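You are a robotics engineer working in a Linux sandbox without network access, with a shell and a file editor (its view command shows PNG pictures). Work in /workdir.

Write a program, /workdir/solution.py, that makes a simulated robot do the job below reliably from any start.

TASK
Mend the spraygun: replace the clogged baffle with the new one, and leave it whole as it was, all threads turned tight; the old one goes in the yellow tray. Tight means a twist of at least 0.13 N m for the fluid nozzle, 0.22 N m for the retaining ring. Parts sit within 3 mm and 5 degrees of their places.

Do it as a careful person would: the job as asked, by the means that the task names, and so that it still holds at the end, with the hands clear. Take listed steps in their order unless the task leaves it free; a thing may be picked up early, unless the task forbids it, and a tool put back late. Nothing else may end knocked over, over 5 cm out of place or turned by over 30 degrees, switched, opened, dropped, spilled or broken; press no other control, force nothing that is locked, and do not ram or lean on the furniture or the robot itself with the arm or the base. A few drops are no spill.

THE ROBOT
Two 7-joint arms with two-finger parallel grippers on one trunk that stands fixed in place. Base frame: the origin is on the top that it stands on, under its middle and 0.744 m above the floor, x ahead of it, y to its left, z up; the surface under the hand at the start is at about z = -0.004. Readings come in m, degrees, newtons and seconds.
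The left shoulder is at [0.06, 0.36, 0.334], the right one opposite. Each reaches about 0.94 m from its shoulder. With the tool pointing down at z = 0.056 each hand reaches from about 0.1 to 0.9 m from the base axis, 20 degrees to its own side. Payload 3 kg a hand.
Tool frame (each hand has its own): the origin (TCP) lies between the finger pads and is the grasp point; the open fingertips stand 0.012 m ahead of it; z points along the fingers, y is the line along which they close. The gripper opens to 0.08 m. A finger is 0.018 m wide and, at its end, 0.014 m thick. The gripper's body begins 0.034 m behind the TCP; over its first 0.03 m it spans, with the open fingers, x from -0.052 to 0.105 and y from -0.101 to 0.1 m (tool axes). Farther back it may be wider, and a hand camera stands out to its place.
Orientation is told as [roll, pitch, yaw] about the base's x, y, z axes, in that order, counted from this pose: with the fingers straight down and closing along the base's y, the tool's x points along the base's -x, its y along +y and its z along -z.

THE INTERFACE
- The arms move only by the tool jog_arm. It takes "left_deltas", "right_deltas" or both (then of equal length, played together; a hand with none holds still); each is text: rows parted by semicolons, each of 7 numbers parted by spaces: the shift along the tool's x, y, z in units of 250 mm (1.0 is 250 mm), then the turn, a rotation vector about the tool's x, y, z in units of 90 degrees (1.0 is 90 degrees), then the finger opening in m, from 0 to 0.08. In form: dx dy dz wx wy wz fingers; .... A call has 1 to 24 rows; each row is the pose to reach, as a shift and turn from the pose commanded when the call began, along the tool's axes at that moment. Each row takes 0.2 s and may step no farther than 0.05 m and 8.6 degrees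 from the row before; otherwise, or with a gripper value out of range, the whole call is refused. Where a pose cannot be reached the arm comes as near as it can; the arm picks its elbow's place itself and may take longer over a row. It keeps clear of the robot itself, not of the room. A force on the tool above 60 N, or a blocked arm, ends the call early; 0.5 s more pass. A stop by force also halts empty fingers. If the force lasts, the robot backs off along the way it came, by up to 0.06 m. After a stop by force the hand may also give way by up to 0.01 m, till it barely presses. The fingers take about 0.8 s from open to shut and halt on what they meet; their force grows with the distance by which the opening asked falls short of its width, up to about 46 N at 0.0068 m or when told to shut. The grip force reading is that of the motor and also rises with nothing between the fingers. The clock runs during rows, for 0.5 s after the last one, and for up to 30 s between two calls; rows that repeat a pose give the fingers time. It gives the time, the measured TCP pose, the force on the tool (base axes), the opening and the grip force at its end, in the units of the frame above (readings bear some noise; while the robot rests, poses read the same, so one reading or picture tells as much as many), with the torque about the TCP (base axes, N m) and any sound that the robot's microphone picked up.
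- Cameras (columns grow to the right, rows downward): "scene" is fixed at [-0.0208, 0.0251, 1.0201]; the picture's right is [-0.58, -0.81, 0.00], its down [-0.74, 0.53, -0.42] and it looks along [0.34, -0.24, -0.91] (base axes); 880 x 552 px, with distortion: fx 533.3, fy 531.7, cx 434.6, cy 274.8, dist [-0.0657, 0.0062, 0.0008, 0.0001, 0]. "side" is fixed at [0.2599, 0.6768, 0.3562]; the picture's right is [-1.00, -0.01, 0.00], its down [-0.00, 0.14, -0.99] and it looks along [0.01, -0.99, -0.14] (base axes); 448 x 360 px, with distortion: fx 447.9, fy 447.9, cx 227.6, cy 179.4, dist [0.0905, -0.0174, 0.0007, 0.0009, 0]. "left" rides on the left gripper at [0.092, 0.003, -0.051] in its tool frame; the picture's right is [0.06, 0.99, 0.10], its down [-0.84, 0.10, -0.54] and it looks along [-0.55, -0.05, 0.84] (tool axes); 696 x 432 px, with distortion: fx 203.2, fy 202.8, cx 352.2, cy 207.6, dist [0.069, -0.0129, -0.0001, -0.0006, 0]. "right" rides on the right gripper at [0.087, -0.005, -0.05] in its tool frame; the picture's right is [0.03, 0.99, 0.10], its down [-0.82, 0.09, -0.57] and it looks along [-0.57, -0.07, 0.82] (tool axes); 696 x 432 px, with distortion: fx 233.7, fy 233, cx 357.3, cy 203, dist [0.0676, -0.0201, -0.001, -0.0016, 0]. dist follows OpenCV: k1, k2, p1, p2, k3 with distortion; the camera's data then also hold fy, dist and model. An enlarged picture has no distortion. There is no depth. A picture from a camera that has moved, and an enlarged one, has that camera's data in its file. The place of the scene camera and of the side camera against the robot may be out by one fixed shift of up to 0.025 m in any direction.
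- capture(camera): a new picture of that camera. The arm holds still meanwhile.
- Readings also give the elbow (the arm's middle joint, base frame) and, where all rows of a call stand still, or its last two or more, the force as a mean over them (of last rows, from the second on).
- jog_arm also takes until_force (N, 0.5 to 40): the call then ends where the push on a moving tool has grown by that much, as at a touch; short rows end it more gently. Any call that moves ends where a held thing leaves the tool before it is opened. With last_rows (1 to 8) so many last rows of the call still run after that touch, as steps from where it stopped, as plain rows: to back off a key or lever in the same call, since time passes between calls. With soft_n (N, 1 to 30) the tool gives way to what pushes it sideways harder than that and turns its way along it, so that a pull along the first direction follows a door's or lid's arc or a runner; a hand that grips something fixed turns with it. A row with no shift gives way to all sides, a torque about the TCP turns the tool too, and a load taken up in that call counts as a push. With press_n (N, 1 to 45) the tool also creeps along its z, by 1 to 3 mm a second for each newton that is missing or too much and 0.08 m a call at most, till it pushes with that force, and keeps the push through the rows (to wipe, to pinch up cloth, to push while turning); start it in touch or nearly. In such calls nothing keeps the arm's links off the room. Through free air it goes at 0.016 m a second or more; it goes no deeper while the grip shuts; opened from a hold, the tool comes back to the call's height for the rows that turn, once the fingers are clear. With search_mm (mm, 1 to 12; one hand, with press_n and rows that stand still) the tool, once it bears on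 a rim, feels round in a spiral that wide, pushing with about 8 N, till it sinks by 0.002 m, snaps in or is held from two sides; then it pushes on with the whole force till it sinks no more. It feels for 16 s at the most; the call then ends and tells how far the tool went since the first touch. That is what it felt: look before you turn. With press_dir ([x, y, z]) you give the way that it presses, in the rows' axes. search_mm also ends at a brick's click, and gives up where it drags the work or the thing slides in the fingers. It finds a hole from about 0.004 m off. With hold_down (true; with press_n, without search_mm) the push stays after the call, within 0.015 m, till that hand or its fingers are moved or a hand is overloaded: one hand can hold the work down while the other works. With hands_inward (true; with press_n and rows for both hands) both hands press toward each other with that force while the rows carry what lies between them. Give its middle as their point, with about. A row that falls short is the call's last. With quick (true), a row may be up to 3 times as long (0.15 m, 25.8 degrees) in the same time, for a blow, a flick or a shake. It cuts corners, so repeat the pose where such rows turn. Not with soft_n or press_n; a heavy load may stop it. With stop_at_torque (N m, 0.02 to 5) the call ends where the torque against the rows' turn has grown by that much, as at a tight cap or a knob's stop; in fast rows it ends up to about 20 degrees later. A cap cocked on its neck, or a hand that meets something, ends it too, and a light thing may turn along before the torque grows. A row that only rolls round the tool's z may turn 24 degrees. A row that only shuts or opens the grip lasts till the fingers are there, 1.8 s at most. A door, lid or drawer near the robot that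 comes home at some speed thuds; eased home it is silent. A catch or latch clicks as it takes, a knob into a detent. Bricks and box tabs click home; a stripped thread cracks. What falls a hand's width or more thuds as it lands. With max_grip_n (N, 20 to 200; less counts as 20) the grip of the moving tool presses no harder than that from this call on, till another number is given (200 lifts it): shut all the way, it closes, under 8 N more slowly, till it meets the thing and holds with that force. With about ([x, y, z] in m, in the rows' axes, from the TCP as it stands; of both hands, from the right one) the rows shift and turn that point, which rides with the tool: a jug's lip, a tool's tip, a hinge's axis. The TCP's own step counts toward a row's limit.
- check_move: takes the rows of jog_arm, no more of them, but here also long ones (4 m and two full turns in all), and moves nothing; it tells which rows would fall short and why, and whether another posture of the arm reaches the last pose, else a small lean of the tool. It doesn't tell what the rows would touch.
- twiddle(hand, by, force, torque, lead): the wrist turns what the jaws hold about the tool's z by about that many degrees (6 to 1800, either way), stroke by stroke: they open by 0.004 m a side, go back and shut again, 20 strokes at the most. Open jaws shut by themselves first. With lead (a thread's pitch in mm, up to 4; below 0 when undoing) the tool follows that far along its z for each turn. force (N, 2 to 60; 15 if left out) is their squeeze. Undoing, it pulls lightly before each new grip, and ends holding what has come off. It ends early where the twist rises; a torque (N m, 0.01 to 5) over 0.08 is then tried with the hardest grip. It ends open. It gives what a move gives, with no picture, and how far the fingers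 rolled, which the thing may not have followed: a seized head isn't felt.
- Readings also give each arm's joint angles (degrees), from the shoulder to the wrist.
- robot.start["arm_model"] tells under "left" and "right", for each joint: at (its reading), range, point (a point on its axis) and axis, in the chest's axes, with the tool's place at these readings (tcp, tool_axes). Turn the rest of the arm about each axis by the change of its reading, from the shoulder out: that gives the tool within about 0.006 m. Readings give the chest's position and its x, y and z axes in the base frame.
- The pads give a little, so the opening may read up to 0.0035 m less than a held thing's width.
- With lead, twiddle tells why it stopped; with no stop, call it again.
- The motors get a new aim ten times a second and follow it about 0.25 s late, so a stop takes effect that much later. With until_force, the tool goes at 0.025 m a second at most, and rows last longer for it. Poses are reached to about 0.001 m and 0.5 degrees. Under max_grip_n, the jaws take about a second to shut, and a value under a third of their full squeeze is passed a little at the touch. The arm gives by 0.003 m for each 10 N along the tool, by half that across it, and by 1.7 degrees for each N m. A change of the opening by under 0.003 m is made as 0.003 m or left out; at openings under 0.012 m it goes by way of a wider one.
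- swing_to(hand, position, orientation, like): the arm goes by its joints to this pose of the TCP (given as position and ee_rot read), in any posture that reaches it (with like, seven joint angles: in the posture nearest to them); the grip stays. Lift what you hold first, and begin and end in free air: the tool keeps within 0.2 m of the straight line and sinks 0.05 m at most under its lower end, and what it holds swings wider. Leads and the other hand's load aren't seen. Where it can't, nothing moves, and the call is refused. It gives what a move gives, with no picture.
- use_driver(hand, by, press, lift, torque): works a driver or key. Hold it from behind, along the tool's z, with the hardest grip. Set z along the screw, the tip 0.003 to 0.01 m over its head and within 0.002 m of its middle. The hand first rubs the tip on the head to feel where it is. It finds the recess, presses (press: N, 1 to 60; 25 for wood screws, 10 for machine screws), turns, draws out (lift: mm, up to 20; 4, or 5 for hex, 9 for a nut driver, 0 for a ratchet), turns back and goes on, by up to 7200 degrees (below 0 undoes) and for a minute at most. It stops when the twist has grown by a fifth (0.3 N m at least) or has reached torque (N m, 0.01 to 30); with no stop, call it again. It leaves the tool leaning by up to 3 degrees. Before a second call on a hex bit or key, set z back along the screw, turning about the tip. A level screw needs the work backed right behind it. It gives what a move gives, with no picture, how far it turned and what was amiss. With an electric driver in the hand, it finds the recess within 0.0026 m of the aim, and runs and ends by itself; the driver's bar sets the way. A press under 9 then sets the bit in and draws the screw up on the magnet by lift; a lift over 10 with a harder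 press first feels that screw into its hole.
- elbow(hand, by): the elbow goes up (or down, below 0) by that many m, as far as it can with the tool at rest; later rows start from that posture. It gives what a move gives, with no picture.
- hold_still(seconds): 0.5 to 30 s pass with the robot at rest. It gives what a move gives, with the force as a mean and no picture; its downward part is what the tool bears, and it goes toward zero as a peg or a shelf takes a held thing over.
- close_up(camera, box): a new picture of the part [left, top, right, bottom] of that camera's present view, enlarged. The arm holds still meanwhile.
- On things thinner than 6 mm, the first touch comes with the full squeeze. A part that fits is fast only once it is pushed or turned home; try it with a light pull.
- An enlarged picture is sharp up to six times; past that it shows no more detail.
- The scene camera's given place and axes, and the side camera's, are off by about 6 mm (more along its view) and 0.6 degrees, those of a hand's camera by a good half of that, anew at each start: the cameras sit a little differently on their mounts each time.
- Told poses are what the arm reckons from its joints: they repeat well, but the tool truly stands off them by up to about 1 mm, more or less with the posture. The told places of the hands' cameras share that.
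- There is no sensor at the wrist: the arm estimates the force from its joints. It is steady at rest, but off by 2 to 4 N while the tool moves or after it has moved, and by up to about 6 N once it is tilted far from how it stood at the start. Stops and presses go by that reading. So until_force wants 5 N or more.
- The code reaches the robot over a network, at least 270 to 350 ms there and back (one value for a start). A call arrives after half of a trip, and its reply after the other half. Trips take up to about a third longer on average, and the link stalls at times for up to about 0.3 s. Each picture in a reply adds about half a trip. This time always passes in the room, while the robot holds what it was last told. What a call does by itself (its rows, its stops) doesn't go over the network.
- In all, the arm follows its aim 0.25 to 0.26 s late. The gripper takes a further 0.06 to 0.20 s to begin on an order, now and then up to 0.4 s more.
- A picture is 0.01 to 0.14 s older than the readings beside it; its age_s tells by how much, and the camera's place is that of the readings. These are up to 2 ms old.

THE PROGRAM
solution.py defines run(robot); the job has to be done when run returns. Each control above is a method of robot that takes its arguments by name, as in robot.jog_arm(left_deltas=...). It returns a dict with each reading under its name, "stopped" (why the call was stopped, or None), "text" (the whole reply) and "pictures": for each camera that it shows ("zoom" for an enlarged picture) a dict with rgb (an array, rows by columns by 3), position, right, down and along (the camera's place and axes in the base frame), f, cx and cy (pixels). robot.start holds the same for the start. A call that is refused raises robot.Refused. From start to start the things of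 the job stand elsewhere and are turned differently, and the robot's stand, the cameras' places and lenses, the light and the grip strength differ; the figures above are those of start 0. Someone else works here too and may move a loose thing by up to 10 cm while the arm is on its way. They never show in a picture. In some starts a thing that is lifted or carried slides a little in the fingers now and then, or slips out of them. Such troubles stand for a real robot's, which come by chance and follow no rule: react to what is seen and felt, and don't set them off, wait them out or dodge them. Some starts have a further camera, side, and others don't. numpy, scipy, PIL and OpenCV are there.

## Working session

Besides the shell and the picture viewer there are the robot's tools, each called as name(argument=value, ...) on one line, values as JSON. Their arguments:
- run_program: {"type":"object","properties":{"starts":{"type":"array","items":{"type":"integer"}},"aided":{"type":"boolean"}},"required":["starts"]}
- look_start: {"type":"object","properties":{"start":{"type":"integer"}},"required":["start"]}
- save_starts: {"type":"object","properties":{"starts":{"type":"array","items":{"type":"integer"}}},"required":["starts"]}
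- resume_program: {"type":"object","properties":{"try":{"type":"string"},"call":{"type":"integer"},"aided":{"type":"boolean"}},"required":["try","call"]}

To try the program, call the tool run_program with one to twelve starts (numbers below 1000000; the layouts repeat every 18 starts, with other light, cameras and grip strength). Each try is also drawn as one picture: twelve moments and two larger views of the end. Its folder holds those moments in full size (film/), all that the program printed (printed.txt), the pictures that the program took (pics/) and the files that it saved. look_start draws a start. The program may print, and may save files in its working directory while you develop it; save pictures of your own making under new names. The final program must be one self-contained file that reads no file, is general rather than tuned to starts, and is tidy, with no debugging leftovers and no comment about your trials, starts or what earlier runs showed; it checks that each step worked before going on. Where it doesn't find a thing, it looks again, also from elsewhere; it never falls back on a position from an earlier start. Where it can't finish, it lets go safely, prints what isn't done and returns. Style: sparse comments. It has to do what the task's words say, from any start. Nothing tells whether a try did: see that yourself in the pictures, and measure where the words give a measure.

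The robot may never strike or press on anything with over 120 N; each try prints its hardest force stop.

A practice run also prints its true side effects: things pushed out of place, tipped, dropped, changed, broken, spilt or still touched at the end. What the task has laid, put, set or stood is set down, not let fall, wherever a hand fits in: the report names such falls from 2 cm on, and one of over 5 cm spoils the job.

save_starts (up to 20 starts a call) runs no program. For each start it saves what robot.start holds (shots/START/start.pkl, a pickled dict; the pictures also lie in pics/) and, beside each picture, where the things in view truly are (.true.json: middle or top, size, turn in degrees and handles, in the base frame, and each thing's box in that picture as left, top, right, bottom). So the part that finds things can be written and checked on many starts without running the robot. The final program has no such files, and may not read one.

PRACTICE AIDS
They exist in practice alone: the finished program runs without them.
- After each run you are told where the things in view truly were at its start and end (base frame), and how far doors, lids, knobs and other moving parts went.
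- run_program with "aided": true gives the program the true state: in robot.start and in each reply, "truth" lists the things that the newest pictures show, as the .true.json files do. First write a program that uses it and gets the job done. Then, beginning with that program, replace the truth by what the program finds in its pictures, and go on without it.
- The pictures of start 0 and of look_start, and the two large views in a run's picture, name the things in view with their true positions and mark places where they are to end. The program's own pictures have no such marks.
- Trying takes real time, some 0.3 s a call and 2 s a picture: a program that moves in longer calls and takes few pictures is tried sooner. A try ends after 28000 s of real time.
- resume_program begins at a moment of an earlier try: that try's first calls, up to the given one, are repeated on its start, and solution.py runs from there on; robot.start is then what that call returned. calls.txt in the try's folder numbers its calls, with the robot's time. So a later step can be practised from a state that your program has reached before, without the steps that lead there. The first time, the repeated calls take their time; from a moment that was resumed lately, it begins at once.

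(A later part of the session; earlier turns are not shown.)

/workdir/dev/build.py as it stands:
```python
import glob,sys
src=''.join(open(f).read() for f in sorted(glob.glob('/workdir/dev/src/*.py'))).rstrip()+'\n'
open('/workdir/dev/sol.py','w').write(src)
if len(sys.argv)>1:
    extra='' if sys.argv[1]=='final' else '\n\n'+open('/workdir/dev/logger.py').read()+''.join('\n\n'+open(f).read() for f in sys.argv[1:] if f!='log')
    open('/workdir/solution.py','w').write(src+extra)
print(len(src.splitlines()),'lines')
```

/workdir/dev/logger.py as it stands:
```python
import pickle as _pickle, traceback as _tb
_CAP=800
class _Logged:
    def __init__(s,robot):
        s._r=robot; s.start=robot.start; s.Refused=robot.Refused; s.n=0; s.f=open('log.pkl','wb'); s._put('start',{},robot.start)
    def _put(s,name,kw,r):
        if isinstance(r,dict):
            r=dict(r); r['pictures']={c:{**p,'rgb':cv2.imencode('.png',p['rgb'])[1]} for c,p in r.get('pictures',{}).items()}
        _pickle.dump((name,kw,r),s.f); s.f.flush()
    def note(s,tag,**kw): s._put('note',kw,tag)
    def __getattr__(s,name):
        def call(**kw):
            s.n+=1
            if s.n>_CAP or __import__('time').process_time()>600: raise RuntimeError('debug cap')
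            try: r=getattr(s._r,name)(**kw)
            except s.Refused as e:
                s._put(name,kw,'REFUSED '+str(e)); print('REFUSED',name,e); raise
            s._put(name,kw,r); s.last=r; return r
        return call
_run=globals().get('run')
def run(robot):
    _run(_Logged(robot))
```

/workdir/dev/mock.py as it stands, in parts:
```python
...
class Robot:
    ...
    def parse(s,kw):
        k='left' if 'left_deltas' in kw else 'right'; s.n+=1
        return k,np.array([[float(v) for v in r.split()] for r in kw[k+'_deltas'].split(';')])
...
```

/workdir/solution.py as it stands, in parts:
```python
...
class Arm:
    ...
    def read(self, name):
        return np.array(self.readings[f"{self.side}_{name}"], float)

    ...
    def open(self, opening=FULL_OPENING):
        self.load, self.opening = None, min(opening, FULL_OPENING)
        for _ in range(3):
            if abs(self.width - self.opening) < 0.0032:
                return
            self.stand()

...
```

run_program(starts=[186,187,188,189,190,191,192,193,194,195,196,197], aided=true)

```text
start 186: the program ran to its end; ended at 1055 s after 409 calls; force stops 0; side effects: none; picture: runs/047_start186/film.png
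truly, at the start (base frame, m): baffle middle [0.217, -0.03, -0.003], turned 50.0 degrees; air cap middle [0.161, -0.031, 0.17], turned 130.0 degrees; retaining ring middle [0.161, -0.031, 0.147], turned 130.0 degrees; yellow tray top [0.156, 0.221, -0.004], turned -50.0 degrees
truly, at the end (base frame, m): baffle middle [0.162, -0.031, 0.148], turned 93.0 degrees; air cap middle [0.162, -0.031, 0.17], turned 130.0 degrees; fluid nozzle middle [0.161, -0.031, 0.16], turned 32.0 degrees; retaining ring middle [0.161, -0.031, 0.147], turned -179.0 degrees; clogged baffle middle [0.158, 0.218, 0.001], turned 115.0 degrees; yellow tray top [0.156, 0.221, -0.004], turned -50.0 degrees
done: find the gun
done: find the new baffle
done: take the retaining ring off
done: take the air cap off
the fluid nozzle slipped out of the fingers; trying again
done: take the fluid nozzle out
done: put the clogged baffle in the tray
done: fit the new baffle
done: fit and tighten the fluid nozzle
done: fit the air cap
done: fit and tighten the retaining ring
done: see that the clogged baffle is in the tray

start 187: the program ran to its end; ended at 1082 s after 381 calls; force stops 0; side effects: none; picture: runs/047_start187/film.png
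truly, at the start (base frame, m): baffle middle [0.164, -0.258, 0.002], turned -6.0 degrees; air cap middle [0.249, -0.012, 0.176], turned -86.0 degrees; retaining ring middle [0.249, -0.012, 0.153], turned -86.0 degrees; yellow tray top [0.054, -0.161, 0.0], turned -164.0 degrees; leaflet middle [0.536, -0.016, 0.13], turned -76.0 degrees
truly, at the end (base frame, m): baffle middle [0.249, -0.012, 0.153], turned -39.0 degrees; air cap middle [0.249, -0.013, 0.176], turned -85.0 degrees; retaining ring middle [0.249, -0.012, 0.153], turned 110.0 degrees; clogged baffle middle [0.082, -0.17, 0.006], turned 79.0 degrees; yellow tray top [0.054, -0.161, 0.0], turned -164.0 degrees
done: find the gun
done: find the new baffle
done: take the retaining ring off
done: take the air cap off
done: take the fluid nozzle out
done: put the clogged baffle in the tray
done: fit the new baffle
done: fit and tighten the fluid nozzle
done: fit the air cap
done: fit and tighten the retaining ring
done: see that the clogged baffle is in the tray

start 188: the program ran to its end; ended at 967 s after 352 calls; force stops 0; side effects: none; picture: runs/047_start188/film.png
truly, at the start (base frame, m): baffle middle [0.289, -0.394, -0.002], turned -169.0 degrees; air cap middle [0.291, -0.095, 0.17], turned -90.0 degrees; retaining ring middle [0.291, -0.095, 0.147], turned -90.0 degrees; yellow tray top [0.114, -0.161, -0.004], turned 5.0 degrees; leaflet middle [0.477, -0.216, 0.123], turned -84.0 degrees
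truly, at the end (base frame, m): baffle middle [0.291, -0.094, 0.147], turned -9.0 degrees; air cap middle [0.291, -0.094, 0.17], turned -90.0 degrees; retaining ring middle [0.291, -0.095, 0.147], turned -134.0 degrees; clogged baffle middle [0.116, -0.16, 0.002], turned -135.0 degrees; yellow tray top [0.114, -0.161, -0.004], turned 5.0 degrees
done: find the gun
done: find the new baffle
done: take the retaining ring off
done: take the air cap off
done: take the fluid nozzle out
done: put the clogged baffle in the tray
done: fit the new baffle
done: fit and tighten the fluid nozzle
done: fit the air cap
done: fit and tighten the retaining ring
done: see that the clogged baffle is in the tray

start 189: the program ran to its end; ended at 1057 s after 361 calls; force stops 0; side effects: none; picture: runs/047_start189/film.png
truly, at the start (base frame, m): baffle middle [0.133, -0.043, -0.005], turned -151.0 degrees; air cap middle [0.2, 0.091, 0.155], turned -91.0 degrees; retaining ring middle [0.2, 0.091, 0.134], turned -91.0 degrees; yellow tray top [0.076, -0.167, -0.006], turned 23.0 degrees; leaflet middle [0.393, -0.174, 0.117], turned -84.0 degrees
truly, at the end (base frame, m): baffle middle [0.2, 0.091, 0.135], turned 151.0 degrees; air cap middle [0.2, 0.09, 0.155], turned -92.0 degrees; retaining ring middle [0.2, 0.091, 0.134], turned -127.0 degrees; clogged baffle middle [0.075, -0.172, -0.001], turned 149.0 degrees; yellow tray top [0.077, -0.167, -0.006], turned 23.0 degrees
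done: find the gun
done: find the new baffle
done: take the retaining ring off
done: take the air cap off
done: take the fluid nozzle out
done: put the clogged baffle in the tray
done: fit the new baffle
done: fit and tighten the fluid nozzle
done: fit the air cap
done: fit and tighten the retaining ring
done: see that the clogged baffle is in the tray

start 190: the program ran to its end; ended at 1312 s after 413 calls; force stops 0; side effects: none; picture: runs/047_start190/film.png
truly, at the start (base frame, m): baffle middle [0.179, -0.077, -0.002], turned -51.0 degrees; air cap middle [0.078, -0.092, 0.16], turned 85.0 degrees; retaining ring middle [0.078, -0.092, 0.138], turned 85.0 degrees; yellow tray top [0.184, 0.132, -0.004], turned -58.0 degrees
truly, at the end (base frame, m): baffle middle [0.078, -0.092, 0.139], turned 1.0 degrees; air cap middle [0.078, -0.092, 0.16], turned 85.0 degrees; retaining ring middle [0.078, -0.092, 0.138], turned -6.0 degrees; clogged baffle middle [0.184, 0.13, 0.002], turned 72.0 degrees; yellow tray top [0.184, 0.132, -0.004], turned -58.0 degrees
done: find the gun
done: find the new baffle
done: take the retaining ring off
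done: take the air cap off
done: take the fluid nozzle out
done: put the clogged baffle in the tray
done: fit the new baffle
done: fit and tighten the fluid nozzle
done: fit the air cap
done: fit and tighten the retaining ring
done: see that the clogged baffle is in the tray

start 191: the program ran to its end; ended at 1014 s after 369 calls; force stops 0; side effects: none; picture: runs/047_start191/film.png
truly, at the start (base frame, m): baffle middle [0.406, 0.048, -0.003], turned -52.0 degrees; air cap middle [0.378, -0.164, 0.172], turned 92.0 degrees; retaining ring middle [0.378, -0.164, 0.149], turned 92.0 degrees; yellow tray top [0.481, 0.145, -0.004], turned 170.0 degrees; yellow tray middle [0.481, 0.145, 0.004], turned 170.0 degrees
truly, at the end (base frame, m): baffle middle [0.378, -0.164, 0.149], turned -173.0 degrees; air cap middle [0.379, -0.164, 0.172], turned 92.0 degrees; fluid nozzle middle [0.378, -0.164, 0.161], turned 65.0 degrees; retaining ring middle [0.378, -0.164, 0.149], turned 115.0 degrees; clogged baffle middle [0.481, 0.153, 0.001], turned 91.0 degrees; yellow tray top [0.481, 0.145, -0.004], turned 170.0 degrees
done: find the gun
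done: find the new baffle
done: take the retaining ring off
done: take the air cap off
done: take the fluid nozzle out
done: put the clogged baffle in the tray
done: fit the new baffle
done: fit and tighten the fluid nozzle
done: fit the air cap
done: fit and tighten the retaining ring
done: see that the clogged baffle is in the tray

start 192: the program ran to its end; ended at 1092 s after 393 calls; force stops 0; side effects: none; picture: runs/047_start192/film.png
truly, at the start (base frame, m): baffle middle [0.31, -0.06, 0.003], turned -169.0 degrees; air cap middle [0.136, -0.025, 0.169], turned -50.0 degrees; retaining ring middle [0.136, -0.025, 0.147], turned -50.0 degrees; yellow tray top [0.038, -0.165, 0.001], turned -99.0 degrees; leaflet middle [0.412, 0.073, 0.137], turned -53.0 degrees
truly, at the end (base frame, m): baffle middle [0.135, -0.025, 0.147], turned -161.0 degrees; air cap middle [0.136, -0.026, 0.169], turned -50.0 degrees; retaining ring middle [0.136, -0.025, 0.147], turned -114.0 degrees; clogged baffle middle [0.035, -0.174, 0.007], turned 84.0 degrees; yellow tray top [0.038, -0.165, 0.001], turned -99.0 degrees
done: find the gun
done: find the new baffle
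done: take the retaining ring off
done: take the air cap off
done: take the fluid nozzle out
done: put the clogged baffle in the tray
done: fit the new baffle
done: fit and tighten the fluid nozzle
done: fit the air cap
done: fit and tighten the retaining ring
done: see that the clogged baffle is in the tray

start 193: the program ran to its end; ended at 1039 s after 371 calls; force stops 0; side effects: none; picture: runs/047_start193/film.png
truly, at the start (base frame, m): baffle middle [0.157, -0.221, 0.004], turned -143.0 degrees; air cap middle [0.117, -0.02, 0.179], turned -50.0 degrees; retaining ring middle [0.117, -0.02, 0.156], turned -50.0 degrees; yellow tray top [0.347, -0.317, 0.002], turned -42.0 degrees; leaflet middle [0.382, 0.1, 0.137], turned -44.0 degrees
truly, at the end (base frame, m): baffle middle [0.117, -0.02, 0.156], turned -21.0 degrees; air cap middle [0.117, -0.021, 0.179], turned -50.0 degrees; retaining ring middle [0.117, -0.02, 0.156], turned 152.0 degrees; clogged baffle middle [0.343, -0.32, 0.008], turned -141.0 degrees; yellow tray top [0.347, -0.317, 0.002], turned -42.0 degrees
done: find the gun
done: find the new baffle
done: take the retaining ring off
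done: take the air cap off
done: take the fluid nozzle out
done: put the clogged baffle in the tray
done: fit the new baffle
done: fit and tighten the fluid nozzle
done: fit the air cap
done: fit and tighten the retaining ring
done: see that the clogged baffle is in the tray

start 194: the program ran to its end; ended at 1079 s after 366 calls; force stops 0; side effects: none; picture: runs/047_start194/film.png
truly, at the start (base frame, m): baffle middle [0.148, -0.007, -0.001], turned 147.0 degrees; air cap middle [0.256, 0.022, 0.177], turned -89.0 degrees; retaining ring middle [0.256, 0.022, 0.154], turned -89.0 degrees; yellow tray top [0.241, -0.318, -0.003], turned -81.0 degrees; leaflet middle [0.529, -0.019, 0.126], turned -103.0 degrees
truly, at the end (base frame, m): air cap middle [0.257, 0.022, 0.177], turned -89.0 degrees; retaining ring middle [0.256, 0.022, 0.154], turned -85.0 degrees; clogged baffle middle [0.242, -0.297, 0.003], turned -103.0 degrees; yellow tray top [0.241, -0.318, -0.003], turned -81.0 degrees
done: find the gun
done: find the new baffle
done: take the retaining ring off
done: take the air cap off
done: take the fluid nozzle out
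done: put the clogged baffle in the tray
done: fit the new baffle
done: fit and tighten the fluid nozzle
done: fit the air cap
done: fit and tighten the retaining ring
done: see that the clogged baffle is in the tray

start 195: the program ran to its end; ended at 979 s after 365 calls; force stops 0; side effects: none; picture: runs/047_start195/film.png
truly, at the start (base frame, m): baffle middle [0.024, -0.121, 0.001], turned -161.0 degrees; air cap middle [0.167, 0.014, 0.174], turned -85.0 degrees; retaining ring middle [0.167, 0.014, 0.151], turned -85.0 degrees; yellow tray top [0.221, -0.288, -0.001], turned -59.0 degrees; leaflet middle [0.447, -0.145, 0.118], turned -76.0 degrees
truly, at the end (base frame, m): air cap middle [0.167, 0.015, 0.174], turned -85.0 degrees; retaining ring middle [0.167, 0.014, 0.151], turned 157.0 degrees; clogged baffle middle [0.22, -0.286, 0.004], turned -85.0 degrees; yellow tray top [0.221, -0.288, -0.001], turned -59.0 degrees
done: find the gun
done: find the new baffle
done: take the retaining ring off
done: take the air cap off
done: take the fluid nozzle out
done: put the clogged baffle in the tray
done: fit the new baffle
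done: fit and tighten the fluid nozzle
done: fit the air cap
done: fit and tighten the retaining ring
done: see that the clogged baffle is in the tray

start 196: the program ran to its end; ended at 1006 s after 352 calls; force stops 0; side effects: none; picture: runs/047_start196/film.png
truly, at the start (base frame, m): baffle middle [0.178, -0.064, 0.0], turned -133.0 degrees; air cap middle [0.283, -0.008, 0.166], turned -93.0 degrees; retaining ring middle [0.283, -0.008, 0.144], turned -93.0 degrees; yellow tray top [0.22, -0.302, -0.001], turned -125.0 degrees; leaflet middle [0.505, -0.289, 0.117], turned -90.0 degrees
truly, at the end (base frame, m): baffle middle [0.283, -0.008, 0.144], turned 134.0 degrees; air cap middle [0.283, -0.008, 0.166], turned -93.0 degrees; retaining ring middle [0.283, -0.008, 0.144], turned 169.0 degrees; clogged baffle middle [0.233, -0.288, 0.004], turned -123.0 degrees; yellow tray top [0.22, -0.303, -0.001], turned -125.0 degrees
done: find the gun
done: find the new baffle
done: take the retaining ring off
done: take the air cap off
done: take the fluid nozzle out
done: put the clogged baffle in the tray
done: fit the new baffle
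done: fit and tighten the fluid nozzle
done: fit the air cap
done: fit and tighten the retaining ring
done: see that the clogged baffle is in the tray

start 197: the program ran to its end; ended at 1038 s after 372 calls; force stops 0; side effects: none; picture: runs/047_start197/film.png
truly, at the start (base frame, m): baffle middle [0.174, -0.092, -0.001], turned 37.0 degrees; air cap middle [0.245, -0.012, 0.161], turned -87.0 degrees; retaining ring middle [0.245, -0.012, 0.14], turned -87.0 degrees; yellow tray top [0.305, -0.28, -0.003], turned -103.0 degrees; leaflet middle [0.544, -0.104, 0.118], turned -99.0 degrees
truly, at the end (base frame, m): baffle middle [0.246, -0.011, 0.14], turned -74.0 degrees; air cap middle [0.245, -0.012, 0.161], turned -87.0 degrees; retaining ring middle [0.245, -0.012, 0.14], turned -103.0 degrees; clogged baffle middle [0.307, -0.276, 0.002], turned -71.0 degrees; yellow tray top [0.305, -0.28, -0.003], turned -103.0 degrees
done: find the gun
done: find the new baffle
done: take the retaining ring off
done: take the air cap off
done: take the fluid nozzle out
done: put the clogged baffle in the tray
done: fit the new baffle
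done: fit and tighten the fluid nozzle
done: fit the air cap
done: fit and tighten the retaining ring
done: see that the clogged baffle is in the tray
```

```bash
cd /workdir && cp -r dev/src dev/src_v9 && python3 dev/build.py final && python3 -c "import ast,sys; ast.parse(open('solution.py').read())" && grep -n "open(\|truth\|pickle\|imwrite\|start[0-9]\|trial\|debug" solution.py | grep -v "arm.open\|def open\|self.open" ; grep -n "^import\|^from" solution.py; grep -n "#" solution.py; awk 'length>120' solution.py | wc -l; sed -n 1,14p solution.py; awk '/def firm_up/,0' solution.py
```

```text
2341 lines
5:from collections import namedtuple
6:from functools import lru_cache
7:from itertools import islice
9:import cv2
10:import numpy as np
11:from scipy import ndimage
12:from scipy.spatial import ConvexHull, KDTree
13:from scipy.spatial.transform import Rotation
24:# ---------------------------------------------------------------- geometry
167:# ---------------------------------------------------------------- shapes
397:# ---------------------------------------------------------------- fitting shapes to pictures
543:# ---------------------------------------------------------------- the robot
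966:# ---------------------------------------------------------------- the bench
1230:# ---------------------------------------------------------------- moving among the things
1491:# ---------------------------------------------------------------- looking
1722:# ---------------------------------------------------------------- places for a part
1909:# ---------------------------------------------------------------- the job
0
"""Mend the spray gun: strip its head, swap the baffle, and build the head up again.

A hand pose is (x, y, z, yaw, tilt): the jaws always close level, and tilt leans the hand about them.
"""
from collections import namedtuple
from functools import lru_cache
from itertools import islice

import cv2
import numpy as np
from scipy import ndimage
from scipy.spatial import ConvexHull, KDTree
from scipy.spatial.transform import Rotation

    def firm_up(self, arm, part, pose):
        """A last slow stroke with the hardest grip, till the twist is ample; a new grip could turn the part back."""
        strokes = ([yawed(pose, first), yawed(pose, last)] for first, last in ((30, -26), (56, 0), (0, -56), (14, -14)))
        for stroke in islice(filter(arm.can_follow, strokes), 1):
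            self.recentre(arm, part, stroke[0])
            idle, twists = 5, []
            for step in arm.steps(stroke, 1.0, 2.01):
                if len(twists) == idle:
                    arm.shut(200)
                arm.move(step, trust=0)
                twists.append(arm.read("moment")[2])
                if len(twists) > idle + 1 and np.mean(twists[-2:]) - np.mean(twists[:idle]) > part.thread.torque + 0.27:
                    break

    def tighten(self, part, margin):
        """Screws a part down till it has taken its twist, with a margin, and is seen on its seat."""
        arm, way = self.close_in(part, [], (0,))
        thread, seat = part.thread, self.bench.seat(part, arm.gun)
        proud, stops = (part.body.origin - seat.origin)[2] / MM, 0
        home = shifted(way[2], -UP * proud * MM)
        for _ in range(14):
            by, force, lead = (360, 25, thread.pitch) if proud > 0 else (120 if stops else 240, 45, 0.2)
            rolled, stopped = arm.twiddle(by=by, force=force, lead=lead, torque=round(margin * thread.torque, 3))
            stops += "torque" in stopped
            proud = 0 if "torque" in stopped else proud - thread.pitch * rolled / 360
            if stops == 2 or proud < -3 * thread.pitch:
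                break
            pose = shifted(home, UP * max(proud, 0) * MM)
            if stopped and "torque" not in stopped or np.linalg.norm(arm.point - pose[:3]) > 0.002:
                self.recentre(arm, part, pose)
        self.firm_up(arm, part, home)
        arm.open(self.opening(part))
        arm.move(at_height(arm.pose, way[0][2]), stride=0.012)
        part.body = seat
        if not (self.eyes.look_at(part, arm) and part.body.origin[2] < seat.origin[2] + 1.0 * MM):
            raise Trouble(f"the {part.name} did not screw down to its seat")
        if not stops:
            raise Trouble(f"the {part.name} did not take its twist")

    def cap_is_square(self):
        cap = self.bench.cap
        if not self.eyes.look_at(cap):
            raise Trouble("the air cap is not seen under the ring")
        return abs(self.bench.cap_turn(cap.body)) < 3

    def square_cap(self):
        """The ring can drag the air cap round; its horns have to point as they did."""
        cap = self.bench.cap
        for _ in range(3):
            if self.cap_is_square():
                return
            arm, way = self.close_in(cap, [], (0,))
            arm.shut(cap.grip)
            arm.move(yawed(way[2], -self.bench.cap_turn(cap.body)))
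            arm.open(self.opening(cap))
            arm.move(at_height(arm.pose, way[0][2]), stride=0.012)

    def fit(self, part):
        for margin in (1.6, 1.6, 1.3, 1.1):
            self.bring(part, OnGun(self.eyes, part))
            try:
                if part is self.bench.ring:
                    self.square_cap()
                if part.thread:
                    self.tighten(part, margin)
                if part is not self.bench.ring or self.cap_is_square():
                    return
            except self.troubles as trouble:
                self.recover(trouble)
        raise Trouble(f"the {part.name} does not sit as it should")

    def take_nozzle_out(self):
        """The nozzle waits in its rest or, where no hand gets at that, in the new baffle."""
        bench, eyes = self.bench, self.eyes
        rests = [InRest(eyes, bench.block), InRest(eyes, bench.new, 150)]
        for _ in range(3):
            if self.plan(bench.nozzle, rests, (0,)):
                break
            self.bring(bench.new, Elsewhere(eyes, bench.new))
        self.bring(bench.nozzle, *rests)

    def fit_baffle(self):
        bench = self.bench
        if bench.new in bench.stacked(bench.nozzle):
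            self.bring(bench.nozzle, InRest(self.eyes, bench.old))
        self.fit(bench.new)

    def steps(self):
        bench, eyes = self.bench, self.eyes
        return [("find the gun", eyes.take_stock),
                ("find the new baffle", lambda: eyes.locate(bench.new)),
                ("take the retaining ring off", lambda: self.bring(bench.ring, OnTable(eyes, bench.ring))),
                ("take the air cap off", lambda: self.bring(bench.cap, OnTable(eyes, bench.cap))),
                ("take the fluid nozzle out", self.take_nozzle_out),
                ("put the clogged baffle in the tray", lambda: self.bring(bench.old, InTray(eyes, bench.old))),
                ("fit the new baffle", self.fit_baffle),
                ("fit and tighten the fluid nozzle", lambda: self.fit(bench.nozzle)),
                ("fit the air cap", lambda: self.fit(bench.cap)),
                ("fit and tighten the retaining ring", lambda: self.fit(bench.ring)),
                ("see that the clogged baffle is in the tray", lambda: self.bring(bench.old, InTray(eyes, bench.old)))]

    def leave(self):
        """Sets down what is still held, at worst straight under the hand, and takes the hands clear."""
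        for attempt in range(5):
            try:
                arm = self.hands.working
                if arm.load and attempt < 2:
                    self.put(arm, self.stopovers(arm.load))
                elif arm.load:
                    start = arm.pose
                    arm.feel(at_height(start, self.bench.table), 0.005)
                    arm.open(arm.width + 0.013)
                    arm.move(start, stride=0.012)
                return self.hands.send(arm, ASIDE)
            except self.troubles as trouble:
                self.recover(trouble)


def run(robot):
    job = Job(robot)
    steps = job.steps()
    try:
        while steps:
            steps[0][1]()
            print(f"done: {steps.pop(0)[0]}")
    except job.troubles as trouble:
        print(f"stopped: {trouble}")
        print("not done: " + "; ".join(name for name, _ in steps))
    job.leave()
```

run_program(starts=[212,213,214,215,216,217,218,219,220,221,222,223])

```text
start 212: the program ran to its end; ended at 1112 s after 371 calls; force stops 0; side effects: none; picture: runs/048_start212/film.png
truly, at the start (base frame, m): baffle middle [0.148, -0.007, -0.001], turned 147.0 degrees; air cap middle [0.256, 0.022, 0.177], turned -89.0 degrees; retaining ring middle [0.256, 0.022, 0.154], turned -89.0 degrees; yellow tray top [0.241, -0.318, -0.003], turned -81.0 degrees; leaflet middle [0.529, -0.019, 0.126], turned -103.0 degrees
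truly, at the end (base frame, m): baffle middle [0.257, 0.022, 0.154], turned 80.0 degrees; air cap middle [0.257, 0.022, 0.177], turned -89.0 degrees; retaining ring middle [0.256, 0.022, 0.154], turned -86.0 degrees; clogged baffle middle [0.26, -0.322, 0.003], turned 17.0 degrees; yellow tray top [0.241, -0.318, -0.003], turned -81.0 degrees
done: find the gun
done: find the new baffle
done: take the retaining ring off
done: take the air cap off
done: take the fluid nozzle out
done: put the clogged baffle in the tray
done: fit the new baffle
done: fit and tighten the fluid nozzle
done: fit the air cap
done: fit and tighten the retaining ring
done: see that the clogged baffle is in the tray

start 213: the program ran to its end; ended at 992 s after 355 calls; force stops 0; side effects: none; picture: runs/048_start213/film.png
truly, at the start (base frame, m): baffle middle [0.024, -0.121, 0.001], turned -161.0 degrees; air cap middle [0.167, 0.014, 0.174], turned -85.0 degrees; retaining ring middle [0.167, 0.014, 0.151], turned -85.0 degrees; yellow tray top [0.221, -0.288, -0.001], turned -59.0 degrees; leaflet middle [0.448, -0.145, 0.118], turned -76.0 degrees; yellow tray middle [0.221, -0.288, 0.007], turned -59.0 degrees
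truly, at the end (base frame, m): baffle middle [0.167, 0.015, 0.151], turned -60.0 degrees; air cap middle [0.167, 0.014, 0.174], turned -85.0 degrees; retaining ring middle [0.167, 0.014, 0.151], turned 154.0 degrees; clogged baffle middle [0.222, -0.283, 0.004], turned -85.0 degrees; yellow tray top [0.221, -0.288, -0.001], turned -59.0 degrees
done: find the gun
done: find the new baffle
done: take the retaining ring off
done: take the air cap off
done: take the fluid nozzle out
done: put the clogged baffle in the tray
done: fit the new baffle
done: fit and tighten the fluid nozzle
done: fit the air cap
done: fit and tighten the retaining ring
done: see that the clogged baffle is in the tray

start 214: the program ran to its end; ended at 1156 s after 351 calls; force stops 0; side effects: none; picture: runs/048_start214/film.png
truly, at the start (base frame, m): baffle middle [0.178, -0.064, 0.0], turned -133.0 degrees; air cap middle [0.283, -0.008, 0.166], turned -93.0 degrees; retaining ring middle [0.283, -0.008, 0.144], turned -93.0 degrees; yellow tray top [0.22, -0.302, -0.001], turned -125.0 degrees; leaflet middle [0.505, -0.289, 0.117], turned -90.0 degrees; yellow tray middle [0.22, -0.302, 0.007], turned -125.0 degrees
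truly, at the end (base frame, m): baffle middle [0.283, -0.008, 0.144], turned 115.0 degrees; air cap middle [0.283, -0.009, 0.166], turned -93.0 degrees; retaining ring middle [0.283, -0.008, 0.144], turned 159.0 degrees; clogged baffle middle [0.229, -0.29, 0.004], turned 73.0 degrees; yellow tray top [0.22, -0.302, -0.001], turned -125.0 degrees
done: find the gun
done: find the new baffle
done: take the retaining ring off
done: take the air cap off
done: take the fluid nozzle out
done: put the clogged baffle in the tray
done: fit the new baffle
done: fit and tighten the fluid nozzle
done: fit the air cap
done: fit and tighten the retaining ring
done: see that the clogged baffle is in the tray

start 215: the program ran to its end; ended at 1056 s after 364 calls; force stops 0; side effects: none; picture: runs/048_start215/film.png
truly, at the start (base frame, m): baffle middle [0.174, -0.092, -0.001], turned 37.0 degrees; air cap middle [0.245, -0.012, 0.161], turned -87.0 degrees; retaining ring middle [0.245, -0.012, 0.14], turned -87.0 degrees; yellow tray top [0.305, -0.28, -0.003], turned -103.0 degrees; leaflet middle [0.544, -0.104, 0.118], turned -99.0 degrees
truly, at the end (base frame, m): baffle middle [0.245, -0.012, 0.14], turned -63.0 degrees; air cap middle [0.245, -0.012, 0.161], turned -87.0 degrees; retaining ring middle [0.245, -0.012, 0.14], turned -108.0 degrees; clogged baffle middle [0.304, -0.278, 0.002], turned -161.0 degrees; yellow tray top [0.305, -0.28, -0.003], turned -103.0 degrees
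done: find the gun
done: find the new baffle
done: take the retaining ring off
done: take the air cap off
done: take the fluid nozzle out
done: put the clogged baffle in the tray
done: fit the new baffle
done: fit and tighten the fluid nozzle
done: fit the air cap
done: fit and tighten the retaining ring
done: see that the clogged baffle is in the tray

start 216: the program ran to its end; ended at 3865 s after 1302 calls; force stops 0; side effects: none; picture: runs/048_start216/film.png
truly, at the start (base frame, m): baffle middle [0.107, -0.232, 0.002], turned -63.0 degrees; air cap middle [0.299, 0.026, 0.159], turned -87.0 degrees; retaining ring middle [0.299, 0.026, 0.138], turned -87.0 degrees; yellow tray top [0.174, -0.162, 0.0], turned 98.0 degrees; leaflet middle [0.584, -0.147, 0.135], turned -100.0 degrees
truly, at the end (base frame, m): baffle middle [0.107, -0.232, 0.002], turned -63.0 degrees; air cap middle [0.1, 0.27, 0.009], turned -85.0 degrees; fluid nozzle middle [0.299, 0.026, 0.15], turned 149.0 degrees; retaining ring middle [0.495, 0.223, 0.008], turned -39.0 degrees; clogged baffle middle [0.299, 0.026, 0.139], turned -87.0 degrees; yellow tray top [0.174, -0.162, 0.0], turned 98.0 degrees
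done: find the gun
done: find the new baffle
done: take the retaining ring off
the air cap slipped out of the fingers; trying again
the air cap was not found; trying again
the air cap was not found; trying again
the air cap was not found; trying again
the air cap was not found; trying again
the air cap was not found; trying again
the air cap was not found; trying again
the air cap was not found; trying again
the air cap was not found; trying again
the air cap was not found; trying again
stopped: the air cap could not be brought to its place
not done: take the air cap off; take the fluid nozzle out; put the clogged baffle in the tray; fit the new baffle; fit and tighten the fluid nozzle; fit the air cap; fit and tighten the retaining ring; see that the clogged baffle is in the tray

start 217: the program ran to its end; ended at 1088 s after 371 calls; force stops 0; side effects: none; picture: runs/048_start217/film.png
truly, at the start (base frame, m): baffle middle [0.157, -0.158, 0.006], turned 72.0 degrees; air cap middle [0.116, 0.044, 0.18], turned -51.0 degrees; retaining ring middle [0.116, 0.044, 0.156], turned -51.0 degrees; yellow tray top [0.305, -0.237, 0.004], turned -52.0 degrees; leaflet middle [0.497, 0.028, 0.134], turned -65.0 degrees
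truly, at the end (base frame, m): baffle middle [0.116, 0.044, 0.157], turned 55.0 degrees; air cap middle [0.116, 0.044, 0.18], turned -52.0 degrees; fluid nozzle middle [0.116, 0.044, 0.169], turned -61.0 degrees; retaining ring middle [0.116, 0.044, 0.156], turned 5.0 degrees; clogged baffle middle [0.308, -0.235, 0.009], turned -81.0 degrees; yellow tray top [0.305, -0.238, 0.004], turned -52.0 degrees; cleaner tin middle [0.127, 0.592, 0.067], turned 3.0 degrees
done: find the gun
done: find the new baffle
done: take the retaining ring off
done: take the air cap off
done: take the fluid nozzle out
done: put the clogged baffle in the tray
done: fit the new baffle
done: fit and tighten the fluid nozzle
done: fit the air cap
done: fit and tighten the retaining ring
done: see that the clogged baffle is in the tray

start 218: the program ran to its end; ended at 1020 s after 374 calls; force stops 0; side effects: none; picture: runs/048_start218/film.png
truly, at the start (base frame, m): baffle middle [0.309, -0.017, -0.001], turned -147.0 degrees; air cap middle [0.266, -0.05, 0.157], turned -86.0 degrees; retaining ring middle [0.266, -0.05, 0.136], turned -86.0 degrees; yellow tray top [0.132, -0.123, -0.002], turned -18.0 degrees; leaflet middle [0.578, -0.272, 0.134], turned -75.0 degrees; cleaner tin middle [0.59, 0.315, 0.06], turned -50.0 degrees
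truly, at the end (base frame, m): baffle middle [0.266, -0.05, 0.136], turned -86.0 degrees; air cap middle [0.266, -0.05, 0.157], turned -85.0 degrees; retaining ring middle [0.266, -0.05, 0.136], turned -125.0 degrees; clogged baffle middle [0.132, -0.124, 0.003], turned -86.0 degrees; yellow tray top [0.132, -0.123, -0.002], turned -18.0 degrees
done: find the gun
done: find the new baffle
done: take the retaining ring off
done: take the air cap off
done: take the fluid nozzle out
done: put the clogged baffle in the tray
done: fit the new baffle
done: fit and tighten the fluid nozzle
done: fit the air cap
done: fit and tighten the retaining ring
done: see that the clogged baffle is in the tray

start 219: the program ran to its end; ended at 1038 s after 357 calls; force stops 0; side effects: none; picture: runs/048_start219/film.png
truly, at the start (base frame, m): baffle middle [0.077, -0.154, 0.003], turned 100.0 degrees; air cap middle [0.258, 0.016, 0.162], turned -92.0 degrees; retaining ring middle [0.258, 0.016, 0.141], turned -92.0 degrees; yellow tray top [0.257, -0.326, 0.002], turned -85.0 degrees; leaflet middle [0.534, -0.023, 0.121], turned -106.0 degrees
truly, at the end (base frame, m): baffle middle [0.258, 0.016, 0.141], turned 108.0 degrees; air cap middle [0.258, 0.016, 0.162], turned -92.0 degrees; retaining ring middle [0.258, 0.016, 0.141], turned 152.0 degrees; clogged baffle middle [0.273, -0.329, 0.007], turned 43.0 degrees; yellow tray top [0.257, -0.326, 0.002], turned -85.0 degrees
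done: find the gun
done: find the new baffle
done: take the retaining ring off
done: take the air cap off
done: take the fluid nozzle out
done: put the clogged baffle in the tray
done: fit the new baffle
done: fit and tighten the fluid nozzle
done: fit the air cap
done: fit and tighten the retaining ring
done: see that the clogged baffle is in the tray

start 220: the program ran to its end; ended at 1053 s after 364 calls; force stops 0; side effects: none; picture: runs/048_start220/film.png
truly, at the start (base frame, m): baffle middle [0.345, -0.158, -0.004], turned 55.0 degrees; air cap middle [0.192, -0.081, 0.163], turned -50.0 degrees; retaining ring middle [0.192, -0.081, 0.141], turned -50.0 degrees; yellow tray top [0.463, -0.295, -0.006], turned -40.0 degrees; leaflet middle [0.486, 0.066, 0.129], turned -44.0 degrees; yellow tray middle [0.463, -0.295, 0.002], turned -40.0 degrees
truly, at the end (base frame, m): baffle middle [0.193, -0.081, 0.141], turned 110.0 degrees; air cap middle [0.192, -0.08, 0.163], turned -49.0 degrees; retaining ring middle [0.192, -0.081, 0.141], turned -76.0 degrees; clogged baffle middle [0.467, -0.294, -0.001], turned -110.0 degrees; yellow tray top [0.464, -0.296, -0.006], turned -41.0 degrees; cleaner tin middle [0.219, 0.492, 0.057], turned -43.0 degrees
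done: find the gun
done: find the new baffle
done: take the retaining ring off
done: take the air cap off
done: take the fluid nozzle out
done: put the clogged baffle in the tray
done: fit the new baffle
done: fit and tighten the fluid nozzle
done: fit the air cap
done: fit and tighten the retaining ring
done: see that the clogged baffle is in the tray

start 221: the program ran to its end; ended at 1262 s after 442 calls; force stops 0; side effects: none; picture: runs/048_start221/film.png
truly, at the start (base frame, m): baffle middle [0.257, -0.075, 0.0], turned 80.0 degrees; air cap middle [0.297, -0.081, 0.158], turned -87.0 degrees; retaining ring middle [0.297, -0.081, 0.137], turned -87.0 degrees; yellow tray top [0.276, -0.318, -0.001], turned -124.0 degrees; leaflet middle [0.503, -0.167, 0.137], turned -84.0 degrees; yellow tray middle [0.276, -0.318, 0.007], turned -124.0 degrees; cleaner tin middle [0.599, 0.3, 0.061], turned -30.0 degrees
truly, at the end (base frame, m): baffle middle [0.296, -0.081, 0.138], turned 169.0 degrees; air cap middle [0.297, -0.081, 0.158], turned -85.0 degrees; retaining ring middle [0.297, -0.081, 0.137], turned -64.0 degrees; clogged baffle middle [0.279, -0.323, 0.004], turned 79.0 degrees; yellow tray top [0.276, -0.318, -0.001], turned -124.0 degrees
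done: find the gun
done: find the new baffle
done: take the retaining ring off
done: take the air cap off
done: take the fluid nozzle out
done: put the clogged baffle in the tray
done: fit the new baffle
done: fit and tighten the fluid nozzle
done: fit the air cap
done: fit and tighten the retaining ring
done: see that the clogged baffle is in the tray

start 222: the program ran to its end; ended at 1164 s after 444 calls; force stops 0; side effects: none; picture: runs/048_start222/film.png
truly, at the start (base frame, m): baffle middle [0.217, -0.03, -0.003], turned 50.0 degrees; air cap middle [0.161, -0.031, 0.17], turned 130.0 degrees; retaining ring middle [0.161, -0.031, 0.147], turned 130.0 degrees; yellow tray top [0.156, 0.221, -0.004], turned -50.0 degrees
truly, at the end (base frame, m): baffle middle [0.161, -0.031, 0.148], turned 96.0 degrees; air cap middle [0.162, -0.031, 0.17], turned 130.0 degrees; retaining ring middle [0.161, -0.031, 0.147], turned 177.0 degrees; clogged baffle middle [0.155, 0.223, 0.001], turned 86.0 degrees; yellow tray top [0.156, 0.221, -0.004], turned -50.0 degrees
done: find the gun
done: find the new baffle
done: take the retaining ring off
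done: take the air cap off
the new baffle slipped out of the fingers; trying again
done: take the fluid nozzle out
done: put the clogged baffle in the tray
done: fit the new baffle
done: fit and tighten the fluid nozzle
the air cap has been moved; trying again
done: fit the air cap
done: fit and tighten the retaining ring
done: see that the clogged baffle is in the tray

start 223: the program ran to its end; ended at 1084 s after 368 calls; force stops 0; side effects: none; picture: runs/048_start223/film.png
truly, at the start (base frame, m): baffle middle [0.164, -0.258, 0.002], turned -6.0 degrees; air cap middle [0.249, -0.012, 0.176], turned -86.0 degrees; retaining ring middle [0.249, -0.012, 0.153], turned -86.0 degrees; yellow tray top [0.054, -0.161, 0.0], turned -164.0 degrees; leaflet middle [0.536, -0.016, 0.13], turned -76.0 degrees
truly, at the end (base frame, m): baffle middle [0.249, -0.012, 0.153], turned -28.0 degrees; air cap middle [0.249, -0.012, 0.176], turned -86.0 degrees; retaining ring middle [0.249, -0.012, 0.153], turned -84.0 degrees; clogged baffle middle [0.057, -0.165, 0.006], turned 96.0 degrees; yellow tray top [0.054, -0.161, 0.0], turned -164.0 degrees
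done: find the gun
done: find the new baffle
done: take the retaining ring off
done: take the air cap off
done: take the fluid nozzle out
done: put the clogged baffle in the tray
done: fit the new baffle
done: fit and tighten the fluid nozzle
done: fit the air cap
done: fit and tighten the retaining ring
done: see that the clogged baffle is in the tray
```

```bash
cd /workdir; ls runs/048_start216/pics/*.png | sed -n 55,110p | xargs -n1 basename | tr '\n' ' '; sed -n 12,38p dev/src/e_bench.py; sed -n 146,176p dev/src/e_bench.py; sed -n 7,22p dev/src/g_job.py; sed -n 120,166p dev/src/g_job.py; sed -n 189,227p dev/src/g_job.py
```

```text
1030_scene.png 1031_left.png 1032_right.png 1033_zoom.png 1034_zoom.png 1035_zoom.png 1036_zoom.png 1037_zoom.png 1038_zoom.png 1039_zoom.png 1040_zoom.png 1045_zoom.png 1050_scene.png 1051_left.png 1052_right.png 1053_zoom.png 1054_zoom.png 1055_zoom.png 1056_zoom.png 1057_zoom.png 1058_zoom.png 1059_zoom.png 105_zoom.png 1060_zoom.png 1065_zoom.png 1068_zoom.png 1071_zoom.png 1072_scene.png 1073_left.png 1074_right.png 1075_zoom.png 1076_zoom.png 1077_zoom.png 1080_zoom.png 1085_scene.png 1086_left.png 1087_right.png 1088_zoom.png 1093_zoom.png 1094_zoom.png 1099_scene.png 109_left.png 1100_left.png 1101_right.png 1102_zoom.png 1103_zoom.png 1104_zoom.png 1105_zoom.png 1106_zoom.png 1107_zoom.png 1108_zoom.png 1109_zoom.png 110_zoom.png 1114_zoom.png 1119_scene.png 1120_left.png def plan_grid(centre, half_x, half_y, z):
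    xs, ys = (middle + np.arange(-half, half, CELL) for middle, half in zip(centre, (half_x, half_y)))
    return grid(xs, ys, [z]).reshape(len(xs), len(ys), 3)


def work_area(z):
    return plan_grid((0.3, 0), 0.46, 0.66, z)


def smoothed(plan, sigma):
    return cv2.GaussianBlur(plan.astype(np.float32), (0, 0), sigma / CELL)


def unshaded(tones):
    """A map of tones with its broad shadows lifted."""
    shade = cv2.medianBlur((200 * np.clip(tones[..., 2], 0.65, 1)).astype(np.uint8), 31) / 200
    return np.dstack([tones[..., :2], tones[..., 2] / shade])


def peaks(plan, points, apart, least):
    """(height, point) of a map's peaks, the highest first."""
    tops = (plan == ndimage.maximum_filter(plan, 2 * round(apart / CELL) + 1)) & (plan > least)
    return sorted(zip(plan[tops], points[tops]), key=lambda peak: -peak[0])


class Bench:
    """What stands on the table, as far as it has been seen."""
    def likely_places(self, part, views):
        """Patches of a part's colour and size that stand out on most sides."""
        radius = part.shape.radius * self.scale * MM
        points = work_area(self.table + 0.01)
        known = [other.body.middle for other in self.parts + [self.block] if other.body and other is not part]
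        tall = (self.easel[:1] + self.tins + self.gun_solids()[1:] + MAST + PEDESTALS
                + self.posts(other for other in self.parts if other is not part))
        found = []
        for i, view in enumerate(views):
            plan = np.log(view.sample(points) + np.float32(15))
            coloured = part.colour.mask(unshaded(view.tones(points)))
            sides = []
            for side in map(heading, range(0, 360, 30)):
                def at(share, layer):
                    return np.roll(layer, np.rint(side[:2] * share * radius / CELL).astype(int), (0, 1))
                sides.append(np.max([np.abs(at(share, plan) - at(1.7, plan)).max(-1) * at(share, coloured)
                                     * (at(1.7, plan)[..., 1] > 3) for share in (0.3, 0.8)], axis=0))
            score = smoothed(np.sort(np.minimum(sides, 0.4), axis=0)[1:7].mean(0), CELL)
            clutter = view.without(tall).sample(points).max(-1) == 0
            for height, point in peaks(score * np.where(clutter, 0.3, 1), points, 1.5 * radius, 0.03)[:20]:
                taken = (any(np.linalg.norm(point - other) < 0.018 for other in known)
                         or part is self.block and self.in_tray(point, -0.025))
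                far = max(0, level_gap(point, (part.body or self.gun).origin) - 0.25)
                found.append((height * 0.3 ** taken / (1 + 8 * far), point, i))

        def backing(point, i):
            return sum(height for height, other, j in found if j != i and level_gap(other, point) < 0.02)

        return sorted(((height + 0.5 * backing(point, i), point, i) for height, point, i in found),
                      key=lambda item: -item[0])

    def __init__(self, robot, bench, hands):
        self.bench, self.hands = bench, hands
        self.cameras = [Camera(robot, "scene")] + [arm.camera for arm in hands.arms]
        self.spots = self.first_views = None

    def survey(self, lookout=None):
        """A picture from each camera, with the empty hands at a lookout if one is given."""
        for arm in sorted(self.hands.arms, key=lambda arm: arm is not self.hands.working):
            if lookout and not arm.load:
                self.hands.send(arm, lookout)
                arm.open()
        return [self.capture(camera) for camera in self.cameras]

    def capture(self, camera):
        return camera.capture().without([solid for arm in self.hands.arms for solid in arm.solids()])

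    def screens(self, part):
        bench = self.bench
        return ([bench.gun] + [other.body for other in bench.parts if other.body and other is not part]
                + bench.block_solids() * (part is not bench.block))

    def sight_loose(self, camera, part, point, within):
        """A part may lie flat, or propped up by something."""
        view, screens = camera.close_up(point, part.shape.radius * MM + 0.014 + within), self.screens(part)
        if view is None:
            return NOTHING

        def best_of(bodies, give, twists):
            return surest([polish(view, body, part.colour, UP, give, twists, screens) for body in bodies])

        flat = spot(view, self.bench.lies(part, point), part.colour, within, UP, 0.3 * MM, (1, 1, 8), screens)
        axis, ray = flat.body.axes[:, 2], unit(flat.body.middle - view.origin)
        if flat.body.lean > 45:
            rolled = [flat.body.moved(side * unit(np.cross(axis, UP))) for side in (-0.0045, 0.0045)]
            flat = surest([flat, best_of(rolled, 0.3 * MM, (1, 1, 8))])
        unclear = FAINT - 0.1 < flat.support < CLEAR and view.range_to(point) < 0.3
        propped = best_of([flat.body.moved(-ray * nearer, unit(np.cross(axis, ray)) * tip) for nearer, tip in
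                           (grid([0, 0.008], range(-60, 61, 20)) if unclear else [(0, 0)])], 0.003, (8, 8, 8))
        return propped if propped.support > max(flat.support + 0.07, SEEN + 0.03) else flat

    def sight_on_gun(self, arm, part):
        seat = self.bench.seat(part, arm.gun)
        view = arm.camera.close_up(seat.middle + UP * 0.004, seat.reach + 0.012)
        guesses = part.spun(seat) + [seat.moved(UP * 0.006, 20 * heading(side)) for side in range(0, 360, 45)]
        guesses += [seat.moved(UP * part.thread.length * MM)] if part.thread else []
        seen = spot(view, guesses, part.colour, 0.014, unit((view.origin - seat.origin) * [1, 1, 0]), 0.15 * MM,
                    (4, 4, 10), self.screens(part))
        return seen if seen.body.origin[2] > seat.origin[2] - 0.005 else NOTHING

    def look_at(self, part, arm=None, within=0.014):
        """Looks from near whether a part is about where it was last seen, and just how it lies."""
        bench, hands = self.bench, self.hands
        arm = hands.peer_at(part.body.middle, bench.stacked(part), [arm] if arm else hands.arms)
        if arm is None:
            return False
        if bench.on_gun(part.body):
            seen = self.sight_on_gun(arm, part)
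        else:
            seen = self.sight_loose(arm.camera, part, part.body.middle, within)
        if seen.support < FAINT or seen.support < SEEN and np.linalg.norm(seen.body.middle - part.body.middle) > 0.003:
            return False
        part.seen_as(seen.body)
        return True
    def sightings(self, part, places):
        """The bodies that the cameras make out at likely places, the surest first; the gun has look-alike bits."""
        found = []
        for _, point, i in places:
            seen = self.sight_loose(self.cameras[i], part, point, 0.026)
            if seen.support > FAINT:
                sight_line = np.linspace(seen.body.middle, seen.edges.view.origin, 250)
                behind_gun = gaps(sight_line[None], self.bench.gun_solids())[0] < 0
                found.append(seen._replace(support=seen.support * 0.6 ** behind_gun))
                if found[-1].support > SURE:
                    break
        return [seen.body for seen in sorted(found, key=lambda seen: -seen.support)]

    def locate(self, part):
        """Looks for a part where it should be, or under where it fell, and then all over."""
        bench, last = self.bench, part.body
        guesses = [(last, 0.014)] * bool(last)
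        if part.lost:
            guesses = [(bench.seat(part), 0.014)] * int(level_gap(last.middle, bench.gun.origin) < 0.03)
            last = last.moved(UP * (bench.floor(last.middle)[2] - last.bottom))
            guesses, part.lost = guesses + [(last, 0.04)], False
        for part.body, within in guesses:
            if self.look_at(part, within=within):
                return
        tried = bench.likely_places(part, self.first_views)[:20] if last else []
        for lookout in [None] * bool(last) + LOOKOUTS * 2:
            views = self.survey(lookout)
            if lookout:
                bench.find_tray(views)
            places = sorted(bench.likely_places(part, views), key=lambda place: -place[0] * 0.6 ** sum(
                level_gap(place[1], point) < 0.015 for _, point, _ in tried))[:8 if lookout else 3]
            likeliest = [bench.lies(part, point)[0] for _, point, _ in places[:1]]
            for part.body in self.sightings(part, places)[:2] + likeliest:
                if self.look_at(part, within=0.024):
                    return
            tried, part.body = tried + places * bool(lookout), last
        raise Trouble(f"the {part.name} was not found")

    def find_tray(self):
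```

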